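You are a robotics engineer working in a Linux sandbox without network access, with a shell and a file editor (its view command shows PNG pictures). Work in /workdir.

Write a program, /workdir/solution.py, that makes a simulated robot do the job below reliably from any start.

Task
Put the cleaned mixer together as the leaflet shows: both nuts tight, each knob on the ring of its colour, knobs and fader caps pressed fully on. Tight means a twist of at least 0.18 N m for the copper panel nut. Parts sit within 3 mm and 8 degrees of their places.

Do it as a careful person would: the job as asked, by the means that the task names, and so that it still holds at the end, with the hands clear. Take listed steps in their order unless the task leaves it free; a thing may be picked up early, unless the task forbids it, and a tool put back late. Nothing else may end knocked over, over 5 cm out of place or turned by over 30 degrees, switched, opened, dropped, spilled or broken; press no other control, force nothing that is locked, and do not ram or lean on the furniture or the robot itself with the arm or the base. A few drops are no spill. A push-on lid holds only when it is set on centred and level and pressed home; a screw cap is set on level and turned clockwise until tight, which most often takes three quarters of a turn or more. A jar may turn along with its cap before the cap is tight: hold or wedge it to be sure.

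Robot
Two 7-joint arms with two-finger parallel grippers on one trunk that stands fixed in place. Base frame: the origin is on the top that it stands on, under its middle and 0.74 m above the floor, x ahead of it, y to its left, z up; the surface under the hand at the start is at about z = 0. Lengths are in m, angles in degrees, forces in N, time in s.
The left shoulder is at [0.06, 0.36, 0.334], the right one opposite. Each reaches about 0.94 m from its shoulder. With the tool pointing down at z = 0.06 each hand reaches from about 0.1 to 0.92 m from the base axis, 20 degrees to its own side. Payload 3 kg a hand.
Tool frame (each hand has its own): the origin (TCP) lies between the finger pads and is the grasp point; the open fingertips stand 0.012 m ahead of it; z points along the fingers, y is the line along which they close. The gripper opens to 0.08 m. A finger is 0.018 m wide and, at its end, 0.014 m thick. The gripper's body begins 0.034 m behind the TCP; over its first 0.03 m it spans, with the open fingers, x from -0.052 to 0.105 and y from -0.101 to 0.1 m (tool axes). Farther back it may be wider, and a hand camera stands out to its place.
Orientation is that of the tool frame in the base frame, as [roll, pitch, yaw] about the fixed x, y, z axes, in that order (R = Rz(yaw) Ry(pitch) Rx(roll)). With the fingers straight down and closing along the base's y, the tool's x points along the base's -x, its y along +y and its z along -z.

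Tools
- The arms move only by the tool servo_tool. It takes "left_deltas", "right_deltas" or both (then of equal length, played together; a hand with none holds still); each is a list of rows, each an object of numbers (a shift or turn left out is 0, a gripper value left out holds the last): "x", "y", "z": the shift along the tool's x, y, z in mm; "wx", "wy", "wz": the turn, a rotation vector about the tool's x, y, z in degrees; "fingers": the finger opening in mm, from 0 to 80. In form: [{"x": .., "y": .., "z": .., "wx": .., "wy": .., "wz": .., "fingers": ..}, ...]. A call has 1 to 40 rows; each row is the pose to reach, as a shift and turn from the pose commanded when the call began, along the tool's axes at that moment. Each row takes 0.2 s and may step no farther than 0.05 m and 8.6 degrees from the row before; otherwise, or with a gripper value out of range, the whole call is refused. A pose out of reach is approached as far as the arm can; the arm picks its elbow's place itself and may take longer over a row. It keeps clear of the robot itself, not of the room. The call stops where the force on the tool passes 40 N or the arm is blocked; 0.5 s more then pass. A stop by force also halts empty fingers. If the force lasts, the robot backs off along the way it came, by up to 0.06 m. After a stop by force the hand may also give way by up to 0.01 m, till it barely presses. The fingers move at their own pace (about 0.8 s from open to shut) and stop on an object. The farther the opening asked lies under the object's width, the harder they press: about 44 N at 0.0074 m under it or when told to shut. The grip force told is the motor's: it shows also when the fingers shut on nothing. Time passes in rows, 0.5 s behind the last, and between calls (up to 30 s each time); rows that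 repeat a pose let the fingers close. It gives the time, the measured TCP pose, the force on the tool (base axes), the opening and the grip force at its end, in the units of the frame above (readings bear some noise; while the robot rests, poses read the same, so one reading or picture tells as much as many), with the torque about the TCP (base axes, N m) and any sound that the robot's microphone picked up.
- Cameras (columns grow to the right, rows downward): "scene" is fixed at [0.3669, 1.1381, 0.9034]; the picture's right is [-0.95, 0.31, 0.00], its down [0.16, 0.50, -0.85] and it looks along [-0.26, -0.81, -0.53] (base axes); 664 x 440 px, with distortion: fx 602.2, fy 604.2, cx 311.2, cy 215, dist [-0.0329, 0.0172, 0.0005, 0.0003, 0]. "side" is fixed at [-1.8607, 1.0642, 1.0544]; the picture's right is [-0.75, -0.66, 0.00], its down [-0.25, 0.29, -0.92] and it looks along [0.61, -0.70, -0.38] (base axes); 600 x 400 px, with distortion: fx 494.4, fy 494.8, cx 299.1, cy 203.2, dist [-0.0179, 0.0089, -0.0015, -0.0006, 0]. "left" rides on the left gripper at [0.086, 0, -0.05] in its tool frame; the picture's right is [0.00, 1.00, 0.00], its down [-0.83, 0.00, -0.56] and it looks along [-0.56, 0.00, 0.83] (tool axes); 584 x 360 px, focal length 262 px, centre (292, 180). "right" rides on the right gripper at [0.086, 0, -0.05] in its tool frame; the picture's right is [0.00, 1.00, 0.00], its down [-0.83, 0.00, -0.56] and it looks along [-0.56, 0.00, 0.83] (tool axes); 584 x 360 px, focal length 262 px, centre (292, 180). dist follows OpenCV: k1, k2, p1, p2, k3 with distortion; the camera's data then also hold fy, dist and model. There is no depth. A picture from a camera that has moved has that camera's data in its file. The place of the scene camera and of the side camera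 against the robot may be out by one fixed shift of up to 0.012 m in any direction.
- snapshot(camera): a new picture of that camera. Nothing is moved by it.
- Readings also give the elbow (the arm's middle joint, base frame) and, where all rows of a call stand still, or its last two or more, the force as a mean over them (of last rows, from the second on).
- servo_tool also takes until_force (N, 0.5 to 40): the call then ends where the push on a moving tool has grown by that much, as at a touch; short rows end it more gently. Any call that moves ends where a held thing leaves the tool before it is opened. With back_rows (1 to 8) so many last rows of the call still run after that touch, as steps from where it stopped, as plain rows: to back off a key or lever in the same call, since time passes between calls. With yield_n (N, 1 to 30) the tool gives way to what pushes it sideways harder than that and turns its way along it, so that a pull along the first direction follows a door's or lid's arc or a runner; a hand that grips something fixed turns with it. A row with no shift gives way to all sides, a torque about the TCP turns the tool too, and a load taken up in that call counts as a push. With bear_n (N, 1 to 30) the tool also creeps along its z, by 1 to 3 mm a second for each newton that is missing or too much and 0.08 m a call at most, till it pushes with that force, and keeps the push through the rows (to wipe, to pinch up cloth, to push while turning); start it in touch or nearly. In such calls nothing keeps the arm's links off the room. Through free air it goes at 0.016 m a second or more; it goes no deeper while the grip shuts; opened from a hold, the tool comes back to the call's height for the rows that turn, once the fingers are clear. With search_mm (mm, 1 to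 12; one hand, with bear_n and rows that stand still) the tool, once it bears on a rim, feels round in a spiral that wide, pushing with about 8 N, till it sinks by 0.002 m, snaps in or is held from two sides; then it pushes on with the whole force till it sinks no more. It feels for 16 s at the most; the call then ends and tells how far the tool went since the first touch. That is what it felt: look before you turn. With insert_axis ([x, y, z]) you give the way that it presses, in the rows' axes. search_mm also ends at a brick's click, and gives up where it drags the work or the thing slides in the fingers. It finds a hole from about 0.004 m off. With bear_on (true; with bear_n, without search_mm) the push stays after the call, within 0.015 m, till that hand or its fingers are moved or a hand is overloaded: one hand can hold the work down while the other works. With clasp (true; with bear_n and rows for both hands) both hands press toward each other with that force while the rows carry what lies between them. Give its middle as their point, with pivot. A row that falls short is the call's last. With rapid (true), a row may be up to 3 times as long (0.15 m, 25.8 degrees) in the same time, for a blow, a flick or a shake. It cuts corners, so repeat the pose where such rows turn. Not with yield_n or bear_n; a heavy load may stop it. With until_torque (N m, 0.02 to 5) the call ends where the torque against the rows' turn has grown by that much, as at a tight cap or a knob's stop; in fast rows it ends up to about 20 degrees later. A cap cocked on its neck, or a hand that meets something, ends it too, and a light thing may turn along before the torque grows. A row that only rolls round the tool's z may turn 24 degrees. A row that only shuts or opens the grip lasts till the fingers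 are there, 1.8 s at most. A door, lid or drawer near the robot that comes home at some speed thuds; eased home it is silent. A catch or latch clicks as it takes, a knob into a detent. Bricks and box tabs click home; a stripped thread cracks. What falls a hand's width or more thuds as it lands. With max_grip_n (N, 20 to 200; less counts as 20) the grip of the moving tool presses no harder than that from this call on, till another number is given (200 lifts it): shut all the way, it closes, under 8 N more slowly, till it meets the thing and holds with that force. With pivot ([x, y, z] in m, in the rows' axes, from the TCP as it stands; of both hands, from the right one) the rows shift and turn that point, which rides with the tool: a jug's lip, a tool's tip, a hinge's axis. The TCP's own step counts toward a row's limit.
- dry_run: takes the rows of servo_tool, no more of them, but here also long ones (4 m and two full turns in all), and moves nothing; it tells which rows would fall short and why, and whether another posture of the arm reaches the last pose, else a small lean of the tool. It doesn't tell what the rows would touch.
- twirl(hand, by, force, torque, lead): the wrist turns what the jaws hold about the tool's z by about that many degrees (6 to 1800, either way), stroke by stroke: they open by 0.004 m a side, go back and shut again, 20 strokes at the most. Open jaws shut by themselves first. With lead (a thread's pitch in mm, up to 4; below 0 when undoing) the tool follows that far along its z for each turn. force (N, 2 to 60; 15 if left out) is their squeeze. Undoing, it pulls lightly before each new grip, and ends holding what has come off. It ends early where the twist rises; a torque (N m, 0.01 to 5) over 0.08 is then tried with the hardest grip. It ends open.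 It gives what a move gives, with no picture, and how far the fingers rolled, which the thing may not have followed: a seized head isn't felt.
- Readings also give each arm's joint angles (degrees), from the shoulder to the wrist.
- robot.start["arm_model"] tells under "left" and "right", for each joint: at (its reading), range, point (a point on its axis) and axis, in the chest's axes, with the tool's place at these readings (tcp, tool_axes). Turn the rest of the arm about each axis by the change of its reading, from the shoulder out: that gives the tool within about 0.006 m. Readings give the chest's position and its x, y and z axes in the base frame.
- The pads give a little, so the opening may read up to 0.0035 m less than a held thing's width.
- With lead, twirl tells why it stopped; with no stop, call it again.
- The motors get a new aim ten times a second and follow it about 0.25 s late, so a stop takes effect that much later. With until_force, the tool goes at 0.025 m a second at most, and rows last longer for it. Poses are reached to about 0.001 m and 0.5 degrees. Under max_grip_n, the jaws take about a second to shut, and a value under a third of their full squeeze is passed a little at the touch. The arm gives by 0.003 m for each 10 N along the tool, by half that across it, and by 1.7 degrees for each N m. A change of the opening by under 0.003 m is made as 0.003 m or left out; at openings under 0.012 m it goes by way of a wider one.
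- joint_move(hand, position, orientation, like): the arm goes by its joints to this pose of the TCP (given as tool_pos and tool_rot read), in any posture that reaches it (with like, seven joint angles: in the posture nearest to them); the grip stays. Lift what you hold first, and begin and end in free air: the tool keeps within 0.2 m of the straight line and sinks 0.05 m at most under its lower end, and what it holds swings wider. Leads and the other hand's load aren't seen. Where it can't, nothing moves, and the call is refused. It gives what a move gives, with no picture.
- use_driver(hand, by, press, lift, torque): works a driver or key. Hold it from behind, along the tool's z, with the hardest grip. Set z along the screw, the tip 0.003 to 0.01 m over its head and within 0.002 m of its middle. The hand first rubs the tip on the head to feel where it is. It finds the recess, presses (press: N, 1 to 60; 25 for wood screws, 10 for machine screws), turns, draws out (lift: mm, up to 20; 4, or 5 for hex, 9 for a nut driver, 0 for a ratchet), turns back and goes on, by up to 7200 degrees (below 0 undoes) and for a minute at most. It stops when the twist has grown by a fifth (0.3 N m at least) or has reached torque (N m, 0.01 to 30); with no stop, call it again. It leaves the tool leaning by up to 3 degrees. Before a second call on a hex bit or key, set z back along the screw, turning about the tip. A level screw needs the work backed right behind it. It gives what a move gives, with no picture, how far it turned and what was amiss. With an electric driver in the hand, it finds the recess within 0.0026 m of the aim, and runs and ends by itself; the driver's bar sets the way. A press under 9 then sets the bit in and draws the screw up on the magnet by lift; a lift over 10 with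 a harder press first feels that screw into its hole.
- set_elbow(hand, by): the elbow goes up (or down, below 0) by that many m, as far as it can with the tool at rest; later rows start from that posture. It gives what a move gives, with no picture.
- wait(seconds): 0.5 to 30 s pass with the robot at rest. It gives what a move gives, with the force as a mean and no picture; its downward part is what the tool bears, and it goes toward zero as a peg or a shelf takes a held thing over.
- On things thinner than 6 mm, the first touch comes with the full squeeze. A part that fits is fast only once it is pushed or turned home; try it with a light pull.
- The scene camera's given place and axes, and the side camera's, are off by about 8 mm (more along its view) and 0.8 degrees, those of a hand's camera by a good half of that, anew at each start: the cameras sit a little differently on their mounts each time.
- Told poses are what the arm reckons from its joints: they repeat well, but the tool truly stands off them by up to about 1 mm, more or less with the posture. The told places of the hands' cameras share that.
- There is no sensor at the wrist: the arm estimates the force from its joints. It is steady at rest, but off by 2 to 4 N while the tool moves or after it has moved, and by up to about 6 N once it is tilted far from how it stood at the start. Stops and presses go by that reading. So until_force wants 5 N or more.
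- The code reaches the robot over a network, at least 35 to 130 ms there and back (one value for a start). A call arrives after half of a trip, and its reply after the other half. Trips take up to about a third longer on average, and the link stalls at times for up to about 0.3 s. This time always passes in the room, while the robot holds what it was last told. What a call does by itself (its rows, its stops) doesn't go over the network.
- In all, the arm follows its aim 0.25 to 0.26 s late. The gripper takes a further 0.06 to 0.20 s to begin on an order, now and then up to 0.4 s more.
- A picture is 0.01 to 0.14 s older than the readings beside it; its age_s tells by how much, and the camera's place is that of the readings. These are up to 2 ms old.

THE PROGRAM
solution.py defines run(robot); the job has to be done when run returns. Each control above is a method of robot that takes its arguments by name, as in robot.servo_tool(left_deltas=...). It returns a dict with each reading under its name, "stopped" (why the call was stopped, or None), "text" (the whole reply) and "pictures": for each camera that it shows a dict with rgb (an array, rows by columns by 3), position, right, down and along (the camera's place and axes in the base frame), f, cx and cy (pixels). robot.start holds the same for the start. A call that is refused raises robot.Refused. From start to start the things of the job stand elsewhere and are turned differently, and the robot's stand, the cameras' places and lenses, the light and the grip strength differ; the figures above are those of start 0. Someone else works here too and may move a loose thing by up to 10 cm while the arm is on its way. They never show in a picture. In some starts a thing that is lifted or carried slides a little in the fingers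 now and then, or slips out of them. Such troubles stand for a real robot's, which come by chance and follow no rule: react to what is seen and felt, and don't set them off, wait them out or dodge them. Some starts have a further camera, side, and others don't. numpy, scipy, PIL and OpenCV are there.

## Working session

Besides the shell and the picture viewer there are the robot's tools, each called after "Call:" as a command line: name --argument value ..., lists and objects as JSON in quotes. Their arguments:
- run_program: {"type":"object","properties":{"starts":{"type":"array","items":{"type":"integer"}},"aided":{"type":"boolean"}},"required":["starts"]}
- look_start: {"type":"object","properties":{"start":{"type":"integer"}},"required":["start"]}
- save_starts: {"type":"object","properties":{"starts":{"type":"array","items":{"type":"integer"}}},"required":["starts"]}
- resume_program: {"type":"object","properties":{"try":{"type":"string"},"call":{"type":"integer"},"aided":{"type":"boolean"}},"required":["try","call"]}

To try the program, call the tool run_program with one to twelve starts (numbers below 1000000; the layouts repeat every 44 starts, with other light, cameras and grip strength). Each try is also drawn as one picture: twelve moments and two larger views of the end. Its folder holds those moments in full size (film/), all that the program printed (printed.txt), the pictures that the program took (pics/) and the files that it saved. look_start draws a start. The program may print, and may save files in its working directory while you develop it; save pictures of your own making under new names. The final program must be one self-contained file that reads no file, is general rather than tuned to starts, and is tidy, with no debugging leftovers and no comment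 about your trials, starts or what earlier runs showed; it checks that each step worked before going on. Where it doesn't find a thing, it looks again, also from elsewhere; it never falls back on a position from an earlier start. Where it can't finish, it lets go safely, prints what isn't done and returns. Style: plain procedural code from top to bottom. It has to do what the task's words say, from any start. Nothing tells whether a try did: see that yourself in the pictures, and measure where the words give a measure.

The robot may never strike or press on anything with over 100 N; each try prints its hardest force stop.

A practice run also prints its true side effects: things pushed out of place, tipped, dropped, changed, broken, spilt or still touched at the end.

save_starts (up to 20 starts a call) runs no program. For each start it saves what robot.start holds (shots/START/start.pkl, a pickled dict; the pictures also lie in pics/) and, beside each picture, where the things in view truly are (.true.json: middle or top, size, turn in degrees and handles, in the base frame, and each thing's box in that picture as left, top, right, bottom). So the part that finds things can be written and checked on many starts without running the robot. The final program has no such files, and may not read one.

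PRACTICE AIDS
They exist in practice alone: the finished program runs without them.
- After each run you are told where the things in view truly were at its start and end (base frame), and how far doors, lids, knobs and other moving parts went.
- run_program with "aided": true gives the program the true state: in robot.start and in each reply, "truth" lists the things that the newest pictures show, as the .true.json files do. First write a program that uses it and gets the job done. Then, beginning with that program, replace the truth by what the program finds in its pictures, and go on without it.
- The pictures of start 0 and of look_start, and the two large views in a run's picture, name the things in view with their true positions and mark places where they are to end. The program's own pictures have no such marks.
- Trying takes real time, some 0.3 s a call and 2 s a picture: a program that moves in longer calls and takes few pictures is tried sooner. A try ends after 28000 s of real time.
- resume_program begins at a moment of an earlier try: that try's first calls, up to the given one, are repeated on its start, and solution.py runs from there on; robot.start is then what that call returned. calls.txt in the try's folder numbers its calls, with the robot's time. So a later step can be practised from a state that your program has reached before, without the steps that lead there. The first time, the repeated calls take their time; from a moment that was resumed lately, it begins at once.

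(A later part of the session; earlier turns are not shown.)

```bash
cd /workdir && cat src/40_models.py src/45_scene.py src/50_parts.py
```

```text
# ------------------------------------------------------------------ the large parts
# Their frames: x towards the mixer's rear, z up. Dimensions in mm.

CHANNELS = (-55, 0, 55)
BLUE_X, WHITE_X, LEVER_X, PIN_X = 38, 3, -40, 65
STUDS = ((66, -91), (66, 91))
BOARD_Z = 12 * MM
PANEL_Z = 26.5 * MM                         # its upper face where it lies at first
RAIL_Z, RIM_Z = 18 * MM, 40 * MM            # above the case's foot
PCB, PLATE = 1.6 * MM, 2 * MM               # thicknesses


def ramp(value, low, high):
    return np.clip((value - low) / (high - low), 0, 1)


def tint(rgb, weights):
    return rgb @ weights / (rgb.sum(-1) + 30)


def panel_channels(rgb):
    grey = rgb.mean(-1).astype(np.float32)
    return np.dstack([ramp(tint(rgb, BLUE), 0.15, 0.3), ramp(grey / (cv2.blur(grey, (9, 9)) + 5), 0.85, 0.6)])


def panel_pattern(x, y):
    y = np.abs(np.abs(y) - np.where(np.abs(y) > 27, 55, 0))
    r = np.hypot(x - BLUE_X, y)
    return np.dstack([1.0 * ((r > 5) & (r < 12)) - 0.5 * ((r > 15) & (r < 20)),
                      1.0 * ((np.abs(x - LEVER_X) < 20) & (y < 2.5) | (np.hypot(x - WHITE_X, y) < 4))])


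def case_channels(rgb):
    grey = rgb.mean(-1).astype(np.float32)
    return np.dstack([ramp(grey / (cv2.blur(grey, (21, 21)) + 5), 1.1, 1.6) * ramp(tint(rgb, BLUE), -0.1, -0.05),
                      ramp(tint(rgb, BLUE), -0.08, -0.03) * ramp(grey, 130, 90) * ramp(tint(rgb, BLUE), 0.25, 0.15)])


def case_pattern(x, y):
    x, y = np.abs(x), np.abs(y)
    return np.dstack([1.0 * ((np.abs(x - PIN_X) < 6) & (y < 78)) - 0.3 * ((x < 50) & (y < 90)),
                      0.1 * ((x < 50) & (y < 90))])


def card_channels(rgb):
    blue, green = tint(rgb, np.array([0, -1, 1])), tint(rgb, GREEN)
    return np.dstack([ramp(green, -0.025, 0.005) * ramp(blue, 0.09, 0.05) * ramp(np.maximum(green, -blue), 0, 0.02),
                      ramp(blue, 0.0, 0.04) * ramp(green, 0.03, 0.08)])


def card_pattern(x, y):
    inside, near = (np.abs(x) < 71) & (np.abs(y) < 19), (np.abs(x) < 84) & (np.abs(y) < 31)
    fader = (np.abs(x + 37) < 26) & (np.abs(y) < 10)
    pots = (np.abs(np.abs(x - 20) - 17.5) < 10) & (np.abs(y) < 10)
    return np.dstack([1.0 * (inside & ~fader & ~pots) - 0.6 * (near & ~inside),
                      1.0 * pots - 0.5 * fader - 0.6 * (near & ~inside)])


PANEL = {    # origin: the middle of its upper face
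    'edges': np.vstack([circle(BLUE_X, y, 0, 12.5, BLUE, 24) for y in CHANNELS] +
                       [circle(WHITE_X, y, 0, 4.8, -LIGHT, 10) for y in CHANNELS] +
                       [rectangle((-60.7, -19.3), (y - 2.75, y + 2.75), 0, -LIGHT, step=6) for y in CHANNELS] +
                       [circle(x, y, 0, 3.5, -LIGHT, 8) for x, y in STUDS]),
    'boxes': [box((-46, 26), (y - 6, y + 6), (19, 30)) for y in (-92.5, 92.5)] +
             [box((x - 5, x + 5), (y - 5, y + 5), (0, 20)) for x in (-40, 20) for y in (-92.5, 92.5)],
    'channels': panel_channels, 'pattern': panel_pattern, 'radius': 0.095, 'size': (0.085, 0.105)}

CASE = {     # origin: midway between the upper faces of its rails
    'edges': np.vstack([rectangle((x - 7, x + 7), (-80, 80), 0, LIGHT, wall=-1) for x in (-PIN_X, PIN_X)]),
    'boxes': [box((-85, -82), (-105, 105), (-18, 22)), box((82, 85), (-105, 105), (-18, 22)),
              box((-85, 85), (-105, -102), (-18, 22)), box((-85, 85), (102, 105), (-18, 22)),
              box((56, 85), (-105, -83), (-18, 22)), box((56, 85), (83, 105), (-18, 22))] +
             [box((x - 4, x + 4), (y - 4, y + 4), (0, 9)) for x in (-PIN_X, PIN_X) for y in CHANNELS],
    'channels': case_channels, 'pattern': case_pattern, 'radius': 0.11, 'size': (0.085, 0.105)}

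CARD = {     # origin: the middle of the circuit board's upper face
    'edges': np.vstack([rectangle((-72, 72), (-20, 20), 0, GREEN, wall=1.6, step=3)] +
                       [rectangle((x - 8, x + 8), (-7.5, 7.5), 12, np.array([0, -1.0, 1]), wall=-1) for x in (WHITE_X, BLUE_X)]),
    'boxes': [box((-60, -15), (-6, 6), (0, 12)), box((-45, -35), (-2, 2), (0, 37)),
              box((16, 23), (-17, -10), (0, 10)), box((48, 56), (10, 17), (0, 10))] +
             [box((x - 8, x + 8), (-7.5, 7.5), (0, 12)) for x in (WHITE_X, BLUE_X)] +
             [box((x - 4, x + 4), (-4, 4), (0, 37)) for x in (WHITE_X, BLUE_X)],
    'channels': card_channels, 'pattern': card_pattern, 'radius': 0.085, 'size': (0.09, 0.025)}

LYING = (20, 20, 0.5, 0.1, 0.1, 10)         # slack of a thing that lies flat at a known height
FREE = (20, 20, 10, 5, 5, 10)


def panel_in(view, z):
    """The panel's pose, if the view shows it at about that level."""
    rough, score = match(view, PANEL, z)[0]
    T, share = max((fit([view], PANEL, rough @ pose((0, y * MM, 0)), FREE, (6, 4, 3, 2, 2)) for y in CHANNELS), key=lambda r: r[1])
    return T if score > 0.4 and share > 0.6 else None


def card_near(view, rough):
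    """A card's pose from a rough one, turned so that its pots are at +x; None if it isn't there."""
    tops = np.array([(x, y, 12) for x in (BLUE_X - 6, BLUE_X - 4, BLUE_X + 4, BLUE_X + 6) for y in (-6, -4, 4, 6)]) * MM
    T, share = fit([view], CARD, rough, FREE)
    blue = [tint(sample(view['rgb'], project(view, apply(T, tops * (side, 1, 1)))), BLUE).mean() for side in (1, -1)]
    if blue[1] > blue[0]:
        T, share = fit([view], CARD, T @ pose(rot=turn('z', 180)), FREE)
    return T if share > 0.8 and visible(view, apply(T, CARD['edges'][:, :3])).mean() > 0.5 else None


def leaflet_in(views, case):
    """The middle of the leaflet's foot, from where its pale paper meets the table behind the case."""
    local = np.array([(x, y, 0) for x in (-9, -5, 5, 9) for y in range(-250, 251, 5)]) * MM
    inside = (local[:, 0] > 0) & (np.abs(local[:, 1]) < 0.21)
    options = [pose((*apply(case, (x, y, 0))[:2], 0), turn('z', yaw_of(case) + yaw))
               for x in np.arange(0.1, 0.16, 0.004) for y in np.arange(-0.16, 0.161, 0.008) for yaw in (-2, 0, 2)]
    points, paper = np.array([apply(T, local) for T in options]), 0
    for view in views:
        rgb = sample(view['rgb'], project(view, points))
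        pale = ramp(tint(rgb, BLUE), -0.14, -0.08) * ramp(rgb.mean(-1), 50, 70)
        paper += (2 * pale - 1) * visible(view, points.reshape(-1, 3)).reshape(pale.shape)
    return options[np.argmax(paper @ np.where(inside, 1, -1))]


def mount_from(views, panel):
    """How the camera sits on its hand, and the panel's pose, from several views of the panel; None if they disagree."""
    poses = [panel_in(view, panel[2, 3]) for view in views]
    if any(T is None for T in poses):
        return None
    seen = [(view, find_edges(view, PANEL, T, 2)) for view, T in zip(views, poses)]

    on_strips = abs(panel[2, 3] - PANEL_Z) < 8 * MM and tilt_of(panel) < 2.5

    def errors(p):
        mount, T = nudge(p[:6]), panel @ nudge(p[6:])
        return [misses(view, hits, T, view['told'] @ mount)[hits[3]] for view, hits in seen] + \
               [p[:3] / 0.01, p[3:6] / 0.004, p[9:11] / 0.002, [on_strips * (T[2, 3] - PANEL_Z) / 0.00003]]

    best = np.zeros(12)
    for loss in ('linear', 'soft_l1'):
        best = least_squares(lambda p: np.concatenate(errors(p)), best, loss=loss, f_scale=0.3, x_scale=0.01).x
    note('calibration', views[0]['hand'], best[:3] / MM, np.degrees(best[3:6]), [round(np.median(np.abs(e)), 2) for e in errors(best)[:len(seen)]])
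    if max(np.median(np.abs(e)) for e in errors(best)[:len(seen)]) > 0.7:
        return None
    return nudge(best[:6]), panel @ nudge(best[6:])


# ------------------------------------------------------------------ what stands where

# Things are dicts with their 'kind' and 'pose', fitted ones also with their 'place' on the mixer.
# 'rest' is where the panel lay at first, on its strips. 'board' is where the case stood at first, on the work board.
SCENE = {}
SEAT_Z = {'card': PCB, 'panel': 24 * MM, 'nut': 31 * MM, 'blue': 35 * MM, 'white': 35 * MM, 'cap': 34 * MM}     # in the case's frame
MAP_CORNER, MAP_SIZE = np.array([-0.2, -0.9]), (1000, 1800)      # a height map with 1 mm cells
CASE_BODY = [box((-85, 85), (-105, 105), (-18, -15))] + [box((x - 7, x + 7), (-80, 80), (-18, 0)) for x in (-PIN_X, PIN_X)] + \
            [box((x - 3, x + 3), (y - 3, y + 3), (22, 32)) for x, y in STUDS] + CASE['boxes']
CARD_BODY = [box((x, x + 24), (-20, 20), (-1.6, 0)) for x in range(-72, 72, 24)] + CARD['boxes']
PANEL_BODY = [box((-85, 85), (y, y + 30), (-2, 0)) for y in range(-105, 105, 30)] + PANEL['boxes']
FIXTURES = {'board': [box((-205, 105), (-400, 400), (-30, -18))], 'case': CASE_BODY, 'rest': [box((-75, 75), (-90, 90), (-14, -2))],
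            'leaflet': [box((x - 3, 190), (-220, 220), (0, min(2 * x + 8, 275))) for x in range(0, 136, 4)]}
MODEL = {'card': CARD, 'panel': PANEL}


def seat_on(case, kind, place):
    return case @ pose((place[0] * MM, place[1] * MM, SEAT_Z[kind]))


def is_fitted(kind, place):
    return any(thing['kind'] == kind and thing['place'] == place for thing in SCENE['fitted'])


def loose(kind):
    return [thing for thing in SCENE['cards'] + SCENE['loose'] if thing['kind'] == kind]


def forget(thing):
    for name in ('cards', 'loose', 'fitted'):
        SCENE[name] = [other for other in SCENE[name] if other is not thing]


def note_fitted(thing, place):
    forget(thing)
    thing.update(place=place, pose=seat_on(SCENE['case'], thing['kind'], place), views=[])
    SCENE['fitted'].append(thing)


def note_case(case):
    """Takes a new pose of the case into the scene, with all that is fitted to it."""
    SCENE['case'] = pose((*case[:2, 3], BOARD_Z + RAIL_Z), turn('z', yaw_of(case)))
    for thing in SCENE['fitted']:
        thing['pose'] = seat_on(SCENE['case'], thing['kind'], thing['place'])


def mixer_model(in_the_way=()):
    """The outline of the case with all that is fitted so far."""
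    edges, boxes = [CASE['edges']], CASE['boxes'] + list(in_the_way)
    for thing in SCENE['fitted']:
        kind, offset = thing['kind'], seat_on(np.eye(4), thing['kind'], thing['place'])[:3, 3]
        if kind in MODEL:
            edges.append(MODEL[kind]['edges'] + np.r_[offset, np.zeros(7)])
            boxes += [b + offset for b in (CARD_BODY if kind == 'card' else PANEL_BODY)]
        else:
            boxes.append(offset + np.outer((-0.5, 0.5), SIZE[kind]))
    return {'edges': np.vstack(edges), 'boxes': boxes}


def case_near(views, rough):
    """The case's pose from a rough one, with the share of its edges that agree."""
    if abs(yaw_of(rough)) > 90:
        rough = rough @ pose(rot=turn('z', 180))
    model, shifts = mixer_model(), (0, -10, 10, -20, 20, -30, 30) + ((-55, 55) if is_fitted('panel', (0, 0)) else ())
    return max((fit(views, model, rough @ pose((0, y * MM, 0)), (20, 20, 1, 0.1, 0.1, 10)) for y in shifts), key=lambda r: r[1])


def corners(low_high):
    return np.array([(x, y, z) for x in low_high[:, 0] for y in low_high[:, 1] for z in low_high[:, 2]])


def solids(without):
    """The corner points of everything that the hand has to keep clear of."""
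    found = [apply(SCENE[name], corners(b)) for name, boxes in FIXTURES.items() for b in boxes]
    for thing in SCENE['cards'] + SCENE['loose'] + SCENE['fitted'] + [SCENE['panel']]:
        if not any(thing is other for other in without):
            found += [apply(thing['pose'], points) for points in BODY[thing['kind']]]
    return found


def relief(margin=0.0, without=()):
    """Height map of the scene, with everything grown sideways by the margin."""
    heights = np.zeros(MAP_SIZE, np.float32)
    for points in sorted(solids(without), key=lambda p: p[:, 2].max()):
        cells = np.round((points[:, :2] - MAP_CORNER)[:, ::-1] / MM).astype(np.int32)
        cv2.fillConvexPoly(heights, cv2.convexHull(cells), float(points[:, 2].max()))
    size = 2 * round(margin / MM) + 1
    return cv2.dilate(heights, cv2.getStructuringElement(cv2.MORPH_ELLIPSE, (size, size)))


def ground(heights, points):
    cells = np.clip(np.round((points[..., :2] - MAP_CORNER) / MM).astype(int), 0, np.array(MAP_SIZE) - 1)
    return heights[cells[..., 0], cells[..., 1]]


def headroom(heights, points):
    """How far the points are above the height map, at the least."""
    return (points[..., 2] - ground(heights, points)).min(-1)


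# ------------------------------------------------------------------ the small parts
# A skin has one row per surface point: place (3), normal (3), area, and whether it belongs to the part's mark.
# The origin is the middle of the part and z points to its top.

def lathe(profile, step=1.2):
    """Skin of a round part from its outline: (radius, height, mark) from the top's middle to the bottom's."""
    rows = []
    for (r0, z0, mark), (r1, z1, _) in zip(profile, profile[1:]):
        length = np.hypot(r1 - r0, z1 - z0)
        bands = max(1, round(length / step))
        for s in (np.arange(bands) + 0.5) / bands:
            r, z = r0 + s * (r1 - r0), z0 + s * (z1 - z0)
            count = max(4, round(2 * np.pi * r / step))
            for a in (np.arange(count) + s * bands / 2) * 2 * np.pi / count:
                out, up = (z0 - z1) / length, (r1 - r0) / length
                rows.append([r * np.cos(a), r * np.sin(a), z, out * np.cos(a), out * np.sin(a), up,
                             2 * np.pi * r / count * length / bands, mark])
    return np.array(rows) * [MM, MM, MM, 1, 1, 1, 1, 1]


def brick(size, stripe, step=1.15):
    """Skin of a box with a stripe across its top."""
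    rows = []
    for k in range(3):
        u, v = (np.linspace(-n / 2, n / 2, 2 * round(n / step) + 1)[1::2] for n in (size[(k + 1) % 3], size[(k + 2) % 3]))
        for side in (-1, 1):
            for a in u:
                for b in v:
                    point = np.roll([side * size[k] / 2, a, b], k)
                    rows.append(np.r_[point * MM, side * np.eye(3)[k], (u[1] - u[0]) * (v[1] - v[0]),
                                      k == 2 and side > 0 and abs(point[0]) < stripe / 2])
    return np.array(rows)


KNOB_SKIN = lathe([(0, 9, 1), (5, 9, 0), (7.8, 9, 0), (8.4, -9, 0), (0, -9, 0)])
SKIN = {'nut': lathe([(0, 7, 1), (2.8, 7, 0), (11.8, 7, 0), (11.8, -3, 0), (6, -7, 0), (2.8, -7, 1), (0, -7, 0)], 1.4),
        'blue': KNOB_SKIN, 'white': KNOB_SKIN, 'cap': brick((22, 14, 15), 3)}
SIZE = {kind: np.array(size) * MM for kind, size in
        {'nut': (24, 24, 14), 'blue': (17, 17, 18), 'white': (17, 17, 18), 'cap': (22, 14, 15)}.items()}
BODY = {'card': [corners(b) for b in CARD_BODY], 'panel': [corners(b) for b in PANEL_BODY],
        **{kind: [skin[::3, :3]] for kind, skin in SKIN.items()}}
MARK = {kind: {'edges': edges, 'boxes': []} for kind, edges in {       # the outline of what each part has on its top
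    'nut': circle(0, 0, 7, 3, -LIGHT, 14), 'blue': circle(0, 0, 9, 5, np.array([1, 0, 0]), 16),
    'white': circle(0, 0, 9, -5.1, LIGHT, 28, wall=-1),
    'cap': rectangle((-1, 1), (-7, 7), 7.5, np.array([0, 0.5, 0.5]), step=2)}.items()}
NUT_FACES = {angle: {'edges': np.vstack([MARK['nut']['edges'], circle(0, 0, z, 11.7, np.array([1, -0.5, -0.5]), 20)]), 'boxes': []}
             for angle, z in ((0, 7), (180, 3))}                       # its hole and rim, upright and upside down
CHANCE = np.random.default_rng(0)


def hues(rgb):
    """Per kind of part, how much each pixel has its colour, with the least that counts."""
    light = np.log(rgb + 6)
    red, yellow = light[..., 0] - light[..., 1], light[..., 1] - light[..., 2]
    glare = ramp(rgb.mean(-1), 155, 190) * ramp(yellow, 0.03, 0.09)
    return {'nut': (np.maximum(np.minimum(red - 0.3 * yellow, 0.8 * yellow + 0.05), 0.32 * glare), 0.2),
            'cap': (red - yellow, 0.25),
            'blue': (np.minimum(-yellow, 0.8 * (red - yellow) + 0.3), 0.15),
            'white': (-np.abs(red + yellow - 0.03) - 0.5 * np.abs(red - yellow), -0.25)}


def pixel_rays(view, pixels, depth):
    uv = (pixels - view['centre']) / view['f']
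    return apply(eye(view), np.concatenate([uv, np.ones(uv.shape[:-1] + (1,))], -1) * depth)


def accounted_for(view, pixels):
    """Which of the pixels show the panel's coloured rings or a small part that is fitted already."""
    mask = np.zeros(view['rgb'].shape[:2], np.float32)
    shapes = [apply(SCENE['panel']['pose'], circle(x, y, 0, 14, LIGHT, 16)[:, :3]) for x in (BLUE_X, WHITE_X) for y in CHANNELS]
    shapes += [apply(part['pose'], 1.15 * BODY[part['kind']][0]) for part in SCENE['fitted'] if part['kind'] in SKIN]
    for points in shapes:
        if apply(inv(eye(view)), points)[:, 2].min() > 0.02:
            cv2.fillConvexPoly(mask, cv2.convexHull(np.int32(np.round(project(view, points)))), 1)
    return sample(mask, pixels) > 0.5


def evidence(view, kind, centre):
    """For the picture's patch round a part: how much each pixel speaks for its body and for its mark (-1 to 1)."""
    depth = apply(inv(eye(view)), centre)[2]
    scale = view['f'] / max(depth, 0.05) * MM
    half = int(32 * scale)
    corner = np.round(project(view, centre)) - half
    pixels = corner + np.stack(np.meshgrid(*[np.arange(2 * half + 1)] * 2), -1)
    seen = visible(view, pixel_rays(view, pixels.reshape(-1, 2), depth)).reshape(pixels.shape[:2])
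    seen &= ~accounted_for(view, pixels)
    radius = norm(pixels - corner - half) / scale
    if seen[radius < 12].mean() < 0.35 or not seen[radius > 20].any():
        return None
    rgb = sample(view['rgb'], pixels)
    hue, least = hues(rgb)[kind]
    inside, outside = np.percentile(hue[seen & (radius < 12)], 80), np.percentile(hue[seen & (radius > 20)], 65)
    middle = np.clip(0.5 * (inside + outside), least - 0.15, least + 0.2)
    own = ramp(hue, *(middle + np.array([-1, 1]) * np.clip(0.25 * (inside - outside), 0.025, 0.1)))
    shine = rgb.min(-1) if kind in ('blue', 'cap') else rgb.mean(-1)
    core = seen & (radius < 12) & (own > 0.5)
    level = np.percentile(shine[core], 70 if kind == 'white' else 50) if core.any() else 100
    if kind in ('blue', 'cap'):
        near = cv2.blur(own, (int(7 * scale) | 1,) * 2)
        mark = ramp(shine / (level + 8), 1.25, 1.9) * ramp(cv2.dilate(near, np.ones((int(7 * scale) | 1,) * 2)), 0.2, 0.4)
        mark *= ramp(rgb[..., 2] / rgb[..., 1], 0.8, 0.9)
    else:
        mark = ramp(shine / level, 0.75, 0.5) * (ramp(hue, -0.6, -0.35) if kind == 'white' else 1)
    body = 2 * own - 1 if kind == 'nut' else 2 * own * (1 - mark) - 1
    mark = 2 * mark - 1
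    return {'corner': corner, 'body': np.float32(body * seen), 'mark': np.float32(mark * seen), 'depth': depth,
            'seen': np.float32(seen), 'view': view}


def cover(patch, skin, places, turns):
    """For many poses at once: the evidence under the part's image, and the most that it could be."""
    view = patch['view']
    camera = inv(eye(view))
    R, t = np.float32(camera[:3, :3] @ turns).transpose(0, 2, 1), np.float32(apply(camera, places))[:, None]
    skin = np.float32(skin)
    points, normals = skin[:, :3] @ R + t, skin[:, 3:6] @ R
    depth = points[..., 2]
    area = np.maximum(-(points * normals).sum(-1), 0) * skin[:, 6] * (patch['depth'] ** 2 / depth ** 3)
    pixels = points[..., :2] / depth[..., None] * view['f'] + np.float32(view['centre'] - patch['corner'])
    body, mark, seen = np.moveaxis(sample(np.dstack([patch[k] for k in ('body', 'mark', 'seen')]), pixels), -1, 0)
    total = skin[:, 6].sum() / 4
    return (area * np.where(skin[:, 7] > 0, 1.5 * mark, body)).sum(1) / total, (area * seen).sum(1) / total


def lean(kind, turns):
    """How far (degrees) the part leans from the nearest way in which it can lie flat."""
    up = np.abs(turns[..., 2, :])
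    flat = up.max(-1) if kind == 'cap' else np.maximum(up[..., 2], norm(up[..., :2]))
    return np.degrees(np.arccos(np.clip(flat, 0, 1)))


def improve(score, T, spread, rounds, count):
    """Random search round the pose, with a spread (mm and degrees, base axes) that narrows from round to round."""
    place, rot = T[:3, 3], T[:3, :3]
    for k in range(rounds):
        steps = CHANCE.normal(size=(count, 6)) * np.r_[np.multiply(spread[:3], MM), np.radians(spread[3:])] * 0.78 ** k
        steps[0] = 0
        step = steps[np.argsort(-score(place + steps[:, :3], spin(steps[:, 3:]) @ rot))[:max(2, count // 12)]].mean(0)
        place, rot = place + step[:3], spin(step[3:]) @ rot
    return score(place[None], rot[None])[0], pose(place, rot)


def ways_to_lie(kind):
    if kind == 'cap':
        return [turn('z', yaw) @ turn(axis, angle) for axis, angle, span in (('x', 0, 180), ('x', 180, 180), ('x', 90, 360), ('y', 90, 360))
                for yaw in range(0, span, 45)]
    return [np.eye(3), turn('x', 180)] + [turn('z', yaw) @ turn('x', 90) for yaw in range(0, 360, 45)]


def agreement(view, part):
    """How well the part stands out at its pose in the view (up to 1), or None if the view doesn't show the place."""
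    T, skin = part['pose'], SKIN[part['kind']]
    patch = evidence(view, part['kind'], T[:3, 3])
    if patch is None:
        return None
    found, most = cover(patch, skin, T[None, :3, 3], T[None, :3, :3])
    outside = np.ones(patch['seen'].shape, np.uint8)
    cv2.fillConvexPoly(outside, cv2.convexHull(np.int32(np.round(project(view, apply(T, skin[:, :3])) - patch['corner']))), 0)
    away = cv2.distanceTransform(outside, cv2.DIST_L2, 3) * patch['depth'] / view['f']
    ring = (away > 2.5 * MM) & (away < 10 * MM) & (patch['seen'] > 0)
    return found[0] / most[0] - 0.75 * (patch['body'][ring].mean() + 1) if most[0] > 0.3 and ring.any() else None


def fit_part(part, views, heights):
    """Finds how a loose part lies, from the views that show it."""
    kind, skin, centre = part['kind'], SKIN[part['kind']], part['pose'][:3, 3]
    patches = sorted(filter(None, (evidence(view, kind, centre) for view in views)), key=lambda p: p['depth'])[:3]
    if not patches:
        return
    weights = np.array([p['depth'] ** -2 for p in patches])

    def gaps(places, turns):
        return headroom(heights, skin[::5, :3] @ turns.transpose(0, 2, 1) + places[:, None])

    def score(places, turns, every=1):
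        seen = sum(w * cover(p, skin[::every], places, turns)[0] for w, p in zip(weights, patches)) / weights.sum()
        return seen - 0.012 * np.minimum(np.abs(gaps(places, turns)) / MM, 4) - 0.004 * np.minimum(lean(kind, turns), 12)

    floor = ground(heights, centre)
    starts = [pose((*centre[:2], floor - (skin[:, :3] @ rot[2]).min()), rot) for rot in ways_to_lie(kind)] + [part['pose']]
    rough = [improve(lambda p, r: score(p, r, 3), T, (3, 3, 1, 3, 3, 16), 5, 30) for T in starts]
    rough.sort(key=lambda r: -r[0])
    fine = [improve(score, T, spread, 12, 48) for _, T in rough[:3] for spread in ((1, 1, 1, 2, 2, 8), (2, 2, 3, 16, 16, 12))]
    T = max(fine, key=lambda r: r[0])[1]
    alike = [T @ pose(rot=turn('x', angle)) for angle in range(0, 360, 90 if kind == 'cap' else 180)]
    T = max((improve(score, T, (0.7, 0.7, 0.7, 4, 4, 4), 8, 48) for T in alike), key=lambda r: r[0])[1]
    if lean(kind, T[:3, :3]) < 7:
        T = squared(kind, T, UP)
        sink = gaps(T[None, :3, 3], T[None, :3, :3])[0]
        if abs(sink) < 4 * MM:
            T = improve(score, raised(T, -sink), (0.8, 0.8, 0, 0, 0, 3), 8, 36)[1]
    part['pose'] = T


def squared(kind, T, direction):
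    """The part turned by the least angle that makes it lie flat against a face that looks in the direction."""
    own = direction @ T[:3, :3]
    if kind == 'cap' or abs(own[2]) > 0.7:
        axis = np.eye(3)[np.argmax(np.abs(own))] * np.sign(own[np.argmax(np.abs(own))])
    else:
        axis = unit(own * (1, 1, 0))
    return pose(T[:3, 3], spin(swing(T[:3, :3] @ axis, direction)) @ T[:3, :3])


def spots(view, kind, z):
    """Places on the level z where a patch of the kind's colour and size stands out, with how well it does."""
    cell = 1.5 * MM
    middle = on_level(view, view['centre'], z)
    places = np.stack(np.broadcast_arrays(*[middle[i] + np.expand_dims(np.arange(-230, 231) * cell, i) for i in (0, 1)], z), -1)
    pixels = project(view, places)
    hue, least = hues(sample(view['rgb'], pixels))[kind]
    seen = visible(view, places[::3, ::3].reshape(-1, 3)).reshape(154, 154)
    seen = cv2.erode(cv2.resize(np.float32(seen), hue.shape), np.ones((9, 9))) > 0.99
    around = cv2.blur(np.float32(hue), (41, 41))
    own = np.float32(ramp(hue, least - 0.03, least + 0.03) * ramp(hue - around, 0.02, 0.08) * ~accounted_for(view, pixels))
    radius = norm(np.stack(np.meshgrid(*[np.arange(-17, 18)] * 2), -1)) * cell
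    core, ring = radius < 0.45 * SIZE[kind][:2].mean(), (radius > 0.019) & (radius < 0.025)
    score = cv2.filter2D(own, -1, np.float32(core / core.sum() - 1.5 * ring / ring.sum())) * seen
    score = cv2.GaussianBlur(np.float32(score), (0, 0), 1)
    peaks = (score == cv2.dilate(score, np.ones((17, 17)))) & (score > 0.35)
    return sorted(zip(score[peaks], places[peaks]), key=lambda s: -s[0])
```

```bash
cd /workdir && cat src/60_travel.py src/70_find.py
```

```text
# ------------------------------------------------------------------ getting about

def lattice(x, y, z, step):
    """Points that fill three ranges in mm."""
    axes = [np.linspace(low, high, int(np.ceil((high - low) / step)) + 1) for low, high in (x, y, z)]
    return np.stack(np.meshgrid(*axes), -1).reshape(-1, 3) * MM


PALM = np.vstack([lattice((-22, 22), (-102, 102), (-34, -34), 8), lattice((-52, -52), (-17, 17), (-82, -45), 10),
                  lattice((-44, -28), (-17, 17), (-45, -45), 10), lattice((30, 100), (-14, 14), (-49, -49), 10),
                  lattice((112, 112), (-14, 14), (-68, -68), 10)] +
                 [lattice((x, x), (-102, 102), (z, z), 12) for x, z in ((-28, -60), (28, -60), (-33, -100), (33, -100))])
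FINGER = np.vstack([lattice((-9, 9), (0, 14), (12, 12), 4.7), lattice((-9, 9), (0, 14), (0, 0), 7),
                    lattice((-10, 10), (5, 19), (-10, -10), 7), lattice((-11, 11), (12, 26), (-20, -20), 7)])
BALL = 0.072 * unit([p for p in lattice((-3, 3), (-3, 3), (-3, 0), 1) if np.abs(p).max() > 2.5 * MM])


def hull(width, kind=None, held=None):
    """Points on the hand, and on the thing that it holds, in the tool's frame."""
    finger = FINGER + (0, width / 2, 0)
    return np.vstack([PALM, finger, finger * (1, -1, 1)] + ([apply(held, p) for p in BODY[kind]] if kind else []))


def wrist_points(hand, T):
    """The middles of the last joint and of the wrist, and how far the wrist is from the shoulder."""
    shoulder, back = np.array([0.06, 0.36 * SIDE[hand], 0.334]), apply(T, (0, 0, -0.207))
    wrist = back + 0.088 * unit(np.cross(T[:3, 2], np.cross(shoulder - back, T[:3, 2])))
    return back, wrist, norm(wrist - shoulder)


def clearance(hand, T, points, heights):
    back, wrist, _ = wrist_points(hand, T)
    return headroom(heights, np.vstack([apply(T, points), back + BALL, wrist + BALL]))


def strain(hand, T):
    """How awkward the pose is for the arm: 0 for easy, 1 and more for hopeless."""
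    stretch, hand_points = wrist_points(hand, T)[2], apply(T, PALM)
    column = min(norm(from_shoulder(h, hand_points.T).T).min() for h in HANDS)
    return max(0, (0.27 - stretch) / 0.08, (stretch - 0.66) / 0.05, (0.115 - column) / 0.022,
               (abs(wrist_at(hand, T) + 45) - 120) / 35)


def kept_out(hand, T):
    """The pose pushed away from both arms' columns, to where the tool can turn as it likes."""
    for column, least in ((OTHER[hand], 0.24), (hand, 0.33)):
        out = from_shoulder(column, T[:3, 3])
        T = pose((*(unit(out) * max(0, least - norm(out))), 0)) @ T
    return T


def route(hand, start, goal, points, heights, margin=0.014):
    """Poses from above the start to above the goal that pass round the columns and over everything else."""
    keys = [start]
    if np.greater(gap(start, goal), (0.08, 20)).any():
        keys += [kept_out(hand, T) for T in path(hand, kept_out(hand, start), [kept_out(hand, goal)], 0.035)]
        keys.insert(1, kept_out(hand, start))
    poses = [start]
    for key in keys[1:] + [goal]:
        if np.greater(gap(poses[-1], key), (2 * MM, 1)).any() or key is goal:
            poses += path(hand, poses[-1], [key], 0.035)
    levels = np.array([T[2, 3] + margin - clearance(hand, T, points, heights) for T in poses])
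    levels = [max(levels[max(0, k - 2):k + 3].max(), T[2, 3]) for k, T in enumerate(poses)]
    return [raised(T, z - T[2, 3]) for T, z in zip(poses, levels)]


def skyline(without=None):
    """The height map for travel: generous, and above any loose part that has not been seen."""
    return np.maximum(relief(0.014, [without]), 0.04)


def travel(robot, hand, goal, thing=None, held=None, fingers=None):
    """Takes the hand to the goal, or straight above it; returns why it stopped short, or None."""
    make_way(robot, hand)
    kind = thing and thing['kind']
    margin = {'panel': 0.04, 'card': 0.022}.get(kind, 0.014)        # a long thing may tip in the fingers on the way
    poses = route(hand, tool(hand), goal, hull(max(opening(hand), fingers or 0), kind, held), skyline(thing), margin)
    stop = poses[0][2, 3] > tool(hand)[2, 3] + 8 * MM and move(robot, {hand: poses[0]}, 0.025)
    stop = stop or move(robot, {hand: poses[1:]}, 0.04, fingers)
    if stop: note('travel stopped', hand, short(stop), show(tool(hand)), 'goal', show(goal))
    return stop or None


def park_pose(hand):
    return downward((0.36, 0.62 * SIDE[hand], 0.28), 20 * SIDE[hand])


def park(robot, hand):
    for _ in range(3):
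        if gap(tool(hand), park_pose(hand))[0] < 0.08:
            return
        poses = route(hand, tool(hand), park_pose(hand), hull(opening(hand)), skyline())
        if move(robot, {hand: raised(poses[0], 0.02)}, 0.025) or move(robot, {hand: poses[1:]}, 0.045):
            rise(robot, hand, 0.06)


def make_way(robot, hand):
    park(robot, OTHER[hand])


def can_follow(robot, hand, stops):
    """Whether the arm can go from stop to stop, coming down to each from above."""
    make_way(robot, hand)
    poses, start, heights = [], tool(hand), skyline()
    for stop in stops:
        way = route(hand, start, stop, hull(0.04), heights)
        poses += way[:-1:int(np.ceil(len(way) / (36 // len(stops) - 2)))] + [way[-1], stop]
        start = stop
    try:
        reply = robot.dry_run(**{hand + '_deltas': rows_for(hand, poses)})
    except robot.Refused:
        return False
    if 'every row' not in reply['text']: note('  dry run fails', hand, [show(T) for T in stops], extra_text(reply)[:150])
    return 'every row' in reply['text']


# ------------------------------------------------------------------ finding things

SURE = 0.33         # the agreement from which a small part counts as seen
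MEASURED = {}       # per hand: the pose of the case as that hand sees it


def hand_for(xyz):
    return 'left' if xyz[1] > 0 else 'right'


def view_of(robot, hand, target, distance, yaw=0, pitch=25):
    travel(robot, hand, viewpoint(target, distance, yaw, pitch), fingers=0.08)
    return look(robot, hand)


def find_layout(robot):
    """Finds the case, the leaflet and the panel roughly; gives the views, or None."""
    move(robot, {hand: pose((-0.08, 0, 0.03)) @ tool(hand) for hand in HANDS})
    views = []
    for left, right, pitch in ((0.14, -0.32, 20), (0.33, -0.1, 26), (0.05, -0.45, 14)):
        move(robot, {hand: viewpoint((0.44, y, 0), 0.37, 0, pitch) for hand, y in zip(HANDS, (left, right))}, fingers=0.08)
        views += [look(robot, hand) for hand in HANDS]
        rough, score = max((match(view, CASE, BOARD_Z + RAIL_Z)[0] for view in views), key=lambda r: r[1])
        panel = next((T for T in (panel_in(view, PANEL_Z) for view in views) if T is not None), None)
        note('layout', show(rough), score, panel is not None and show(panel))
        if score > 0.55 and panel is not None:
            case = case_near(views, rough)[0]
            SCENE.update(case=case, board=case, leaflet=leaflet_in(views, case), rest=panel, panel={'kind': 'panel', 'pose': panel})
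            note('case', show(case), 'leaflet', show(SCENE['leaflet']))
            return views
    return None


def find_panel(robot, hand):
    """Looks for the panel round where it was last."""
    centre = SCENE['panel']['pose'][:3, 3]
    for distance, yaw, pitch in ((0.28, 0, 28), (0.36, -25, 20), (0.36, 25, 30)):
        view = view_of(robot, hand, centre, distance, yaw, pitch)
        for z in (centre[2], PANEL_Z, BOARD_Z + RIM_Z + 0.01, BOARD_Z + PLATE, 0.04):
            T = panel_in(view, z)
            if T is not None:
                SCENE['panel']['pose'] = T
                return True
    return False


def calibrate(robot, hand):
    """Finds how the hand's camera sits, by viewing the panel from four sides."""
    for attempt in range(4):
        panel = SCENE['panel']['pose']
        facing = bearing(hand, panel[:3, 3]) + 8 * attempt
        views = [view_of(robot, hand, panel[:3, 3], 0.21, facing + SIDE[hand] * yaw, pitch)
                 for yaw, pitch in ((0, 15), (-60, 5), (-120, 25), (55, 10))]
        result = mount_from(views, panel)
        if result:
            MOUNT[hand], SCENE['panel']['pose'] = result
            return True
        find_panel(robot, hand)
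    return False


def find_mixer(robot, hand):
    """Looks for the mixer from further off, in case it has been moved."""
    view = view_of(robot, hand, SCENE['case'][:3, 3], 0.3)
    model, height = (PANEL, SEAT_Z['panel']) if is_fitted('panel', (0, 0)) else (CASE, 0)
    T, share = case_near([view], raised(match(view, model, BOARD_Z + RAIL_Z + height)[0][0], -height))
    note('mixer found', show(T), round(share, 2))
    if share > 0.7:
        note_case(T)


def measure_case(robot, hand):
    """Measures where the open case stands, as exactly as this hand can tell."""
    for height in (0.12, 0.15, 0.1):
        views = []
        for y in (-0.04, 0.04):
            travel(robot, hand, SCENE['case'] @ downward((0, y, height), 0, 8), fingers=0.08)
            views.append(look(robot, hand))
        T, share = case_near(views, SCENE['case'])
        note('measured', hand, show(T), round(share, 2))
        if share > (0.5 if SCENE['fitted'] else 0.85):
            MEASURED[hand] = T
            note_case(T)
            return True
        find_mixer(robot, hand)
    return False


def add_cards(view, levels=(BOARD_Z,)):
    """Brings the list of loose cards up to date with what the view shows."""
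    for card in list(SCENE['cards']):
        if visible(view, apply(card['pose'], CARD['edges'][:, :3])).mean() > 0.9 and card_near(view, card['pose']) is None:
            forget(card)
    for z in levels:
        for rough, score in match(view, CARD, z + PCB, 5):
            T = card_near(view, rough) if score > 0.35 else None
            if T is not None and all(gap(T, card['pose'])[0] > 0.015 for card in SCENE['cards'] + SCENE['fitted']):
                SCENE['cards'].append({'kind': 'card', 'pose': T})
    note('cards', [show(c['pose']) for c in SCENE['cards']])


def find_cards(robot, near, count=1):
    """Looks for loose cards, first near the place given and then all over the board."""
    board = apply(SCENE['board'], [(0, y, 0) for y in (-0.3, -0.05, -0.5, 0.25)])
    for target, yaw, pitch in [(near, 0, 28)] + [(p, yaw, pitch) for yaw, pitch in ((0, 30), (25, 15)) for p in board]:
        add_cards(view_of(robot, hand_for(target), (*target[:2], BOARD_Z), 0.3, yaw, pitch), (BOARD_Z, BOARD_Z + RIM_Z - 0.01))
        if len(SCENE['cards']) >= count:
            return True
    return False


def support(part, views):
    """How well the views that show its place bear the part out, the nearer ones counting more."""
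    votes = [(agreement(view, part), norm(eye(view)[:3, 3] - part['pose'][:3, 3]) ** -2) for view in views]
    votes = [vote for vote in votes if vote[0] is not None]
    return np.average([v for v, _ in votes], weights=[w for _, w in votes]) if votes else None


def add_parts(views, z=0.015, kinds=tuple(SKIN)):
    """Brings the list of small loose parts up to date with what the views show."""
    for part in list(SCENE['loose']):
        if support(part, views) is not None and support(part, views) < 0.1:
            forget(part)
    heights, options = relief(without=SCENE['loose']), []
    sighted = [(score, kind, place, view) for view in views for kind in kinds for score, place in spots(view, kind, z)]
    for _, kind, place, view in sorted(sighted, key=lambda spot: -spot[0]):
        level = ground(heights, place) + 0.009
        place = on_level(view, project(view, place), level)
        taken = SCENE['loose'] + [p for p in options if p['kind'] == kind]
        if abs(level - z) > 0.016 or min(norm(from_shoulder(hand, place)) for hand in HANDS) < 0.1 \
                or apply(inv(SCENE['leaflet']), place)[0] > -0.01 or any(norm((p['pose'][:3, 3] - place)[:2]) < 0.014 for p in taken):
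            continue
        part = {'kind': kind, 'pose': pose(place), 'views': views}
        if (support(part, views) or 0) > -0.25:
            fit_part(part, views, heights)
            part['sure'] = support(part, views) or 0
            options.append(part)
    for part in sorted(options, key=lambda p: -p['sure']):
        if part['sure'] > SURE and all(gap(part['pose'], p['pose'])[0] > 0.014 for p in SCENE['loose']):
            SCENE['loose'].append(part)
            note('  found', part['kind'], show(part['pose']), round(part['sure'], 2))
        elif part['sure'] > 0.2: note('  rejected', part['kind'], show(part['pose']), round(part['sure'], 2))


def survey(robot, yaw=0, pitch=30, x=0.24):
    """Looks over the strip in front of the mixer."""
    views = []
    for hand, ys in (('left', (0.3, 0.08)), ('right', (-0.14, -0.36))):
        views += [view_of(robot, hand, (x, y, 0), 0.3, SIDE[hand] * yaw, pitch) for y in ys]
    add_parts(views)


def look_round(robot, kind, place):
    """Looks for small parts round a place, and for one of the kind on the panel too."""
    hand, target = hand_for(place), (np.clip(place[0], 0.22, 0.46), place[1], 0.02)
    views = [view_of(robot, hand, target, 0.27, yaw, pitch) for yaw, pitch in ((-15, 32), (15, 18))]
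    add_parts(views)
    add_parts(views, SCENE['panel']['pose'][2, 3] + 0.009, [kind])


def find_part(robot, kind, near):
    """Searches for a small part of the kind, further and further afield."""
    beside = apply(SCENE['board'], [(0, y, 0) for y in (0, -0.25, 0.25, -0.48)])
    for search, arguments in [(look_round, [kind, near]), (survey, [20, 24, 0.22])] + [(look_round, [kind, p]) for p in beside]:
        search(robot, *arguments)
        if loose(kind):
            return True
    return False


def part_near(view, part):
    """A small part's pose from a close view, or None if it isn't there."""
    part['views'] = [view] + (part['views'] if (agreement(view, part) or 0) > 0.1 else [])
    fit_part(part, part['views'], relief(without=SCENE['loose']))
    sure = agreement(view, part) or 0
    options = []
    if part['kind'] == 'nut' and abs(part['pose'][2, 2]) > 0.99:
        options = NUT_FACES.items()
    elif part['kind'] != 'cap' and part['pose'][2, 2] > 0.99:
        options = [(0, MARK[part['kind']])]
    best = 0.7
    for angle, face in options:
        T, share = fit([view], face, pose(part['pose'][:3, 3]), (3, 3, 0.1, 0.1, 0.1, 0.1), (5, 3, 2))
        note('  face', angle, round(share, 2), (T - part['pose'])[:2, 3] / MM, 'tilt was %.0f' % tilt_of(part['pose']))
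        if share > best:
            part['pose'], sure, best = pose(T[:3, 3], turn('x', angle)), 1, share
    note('  agreement', round(sure, 2))
    if sure < (0.15 if part['sure'] > 0.45 else SURE):
        return None
    part['sure'] = max(part['sure'], sure)
    return part['pose']


def inspect(robot, hand, thing):
    """Has a close look at a thing and corrects its pose; tells whether it is there."""
    view = look(robot, hand)
    if thing['kind'] == 'panel':
        T, share = fit([view], PANEL, thing['pose'], FREE)
        T = T if share > 0.75 else None
    else:
        T = card_near(view, thing['pose']) if thing['kind'] == 'card' else part_near(view, thing)
    note('inspect', thing['kind'], T is not None and show(T), check(thing['kind'], T if T is not None else thing['pose']))
    if T is not None:
        thing['pose'] = T
    return T is not None
```

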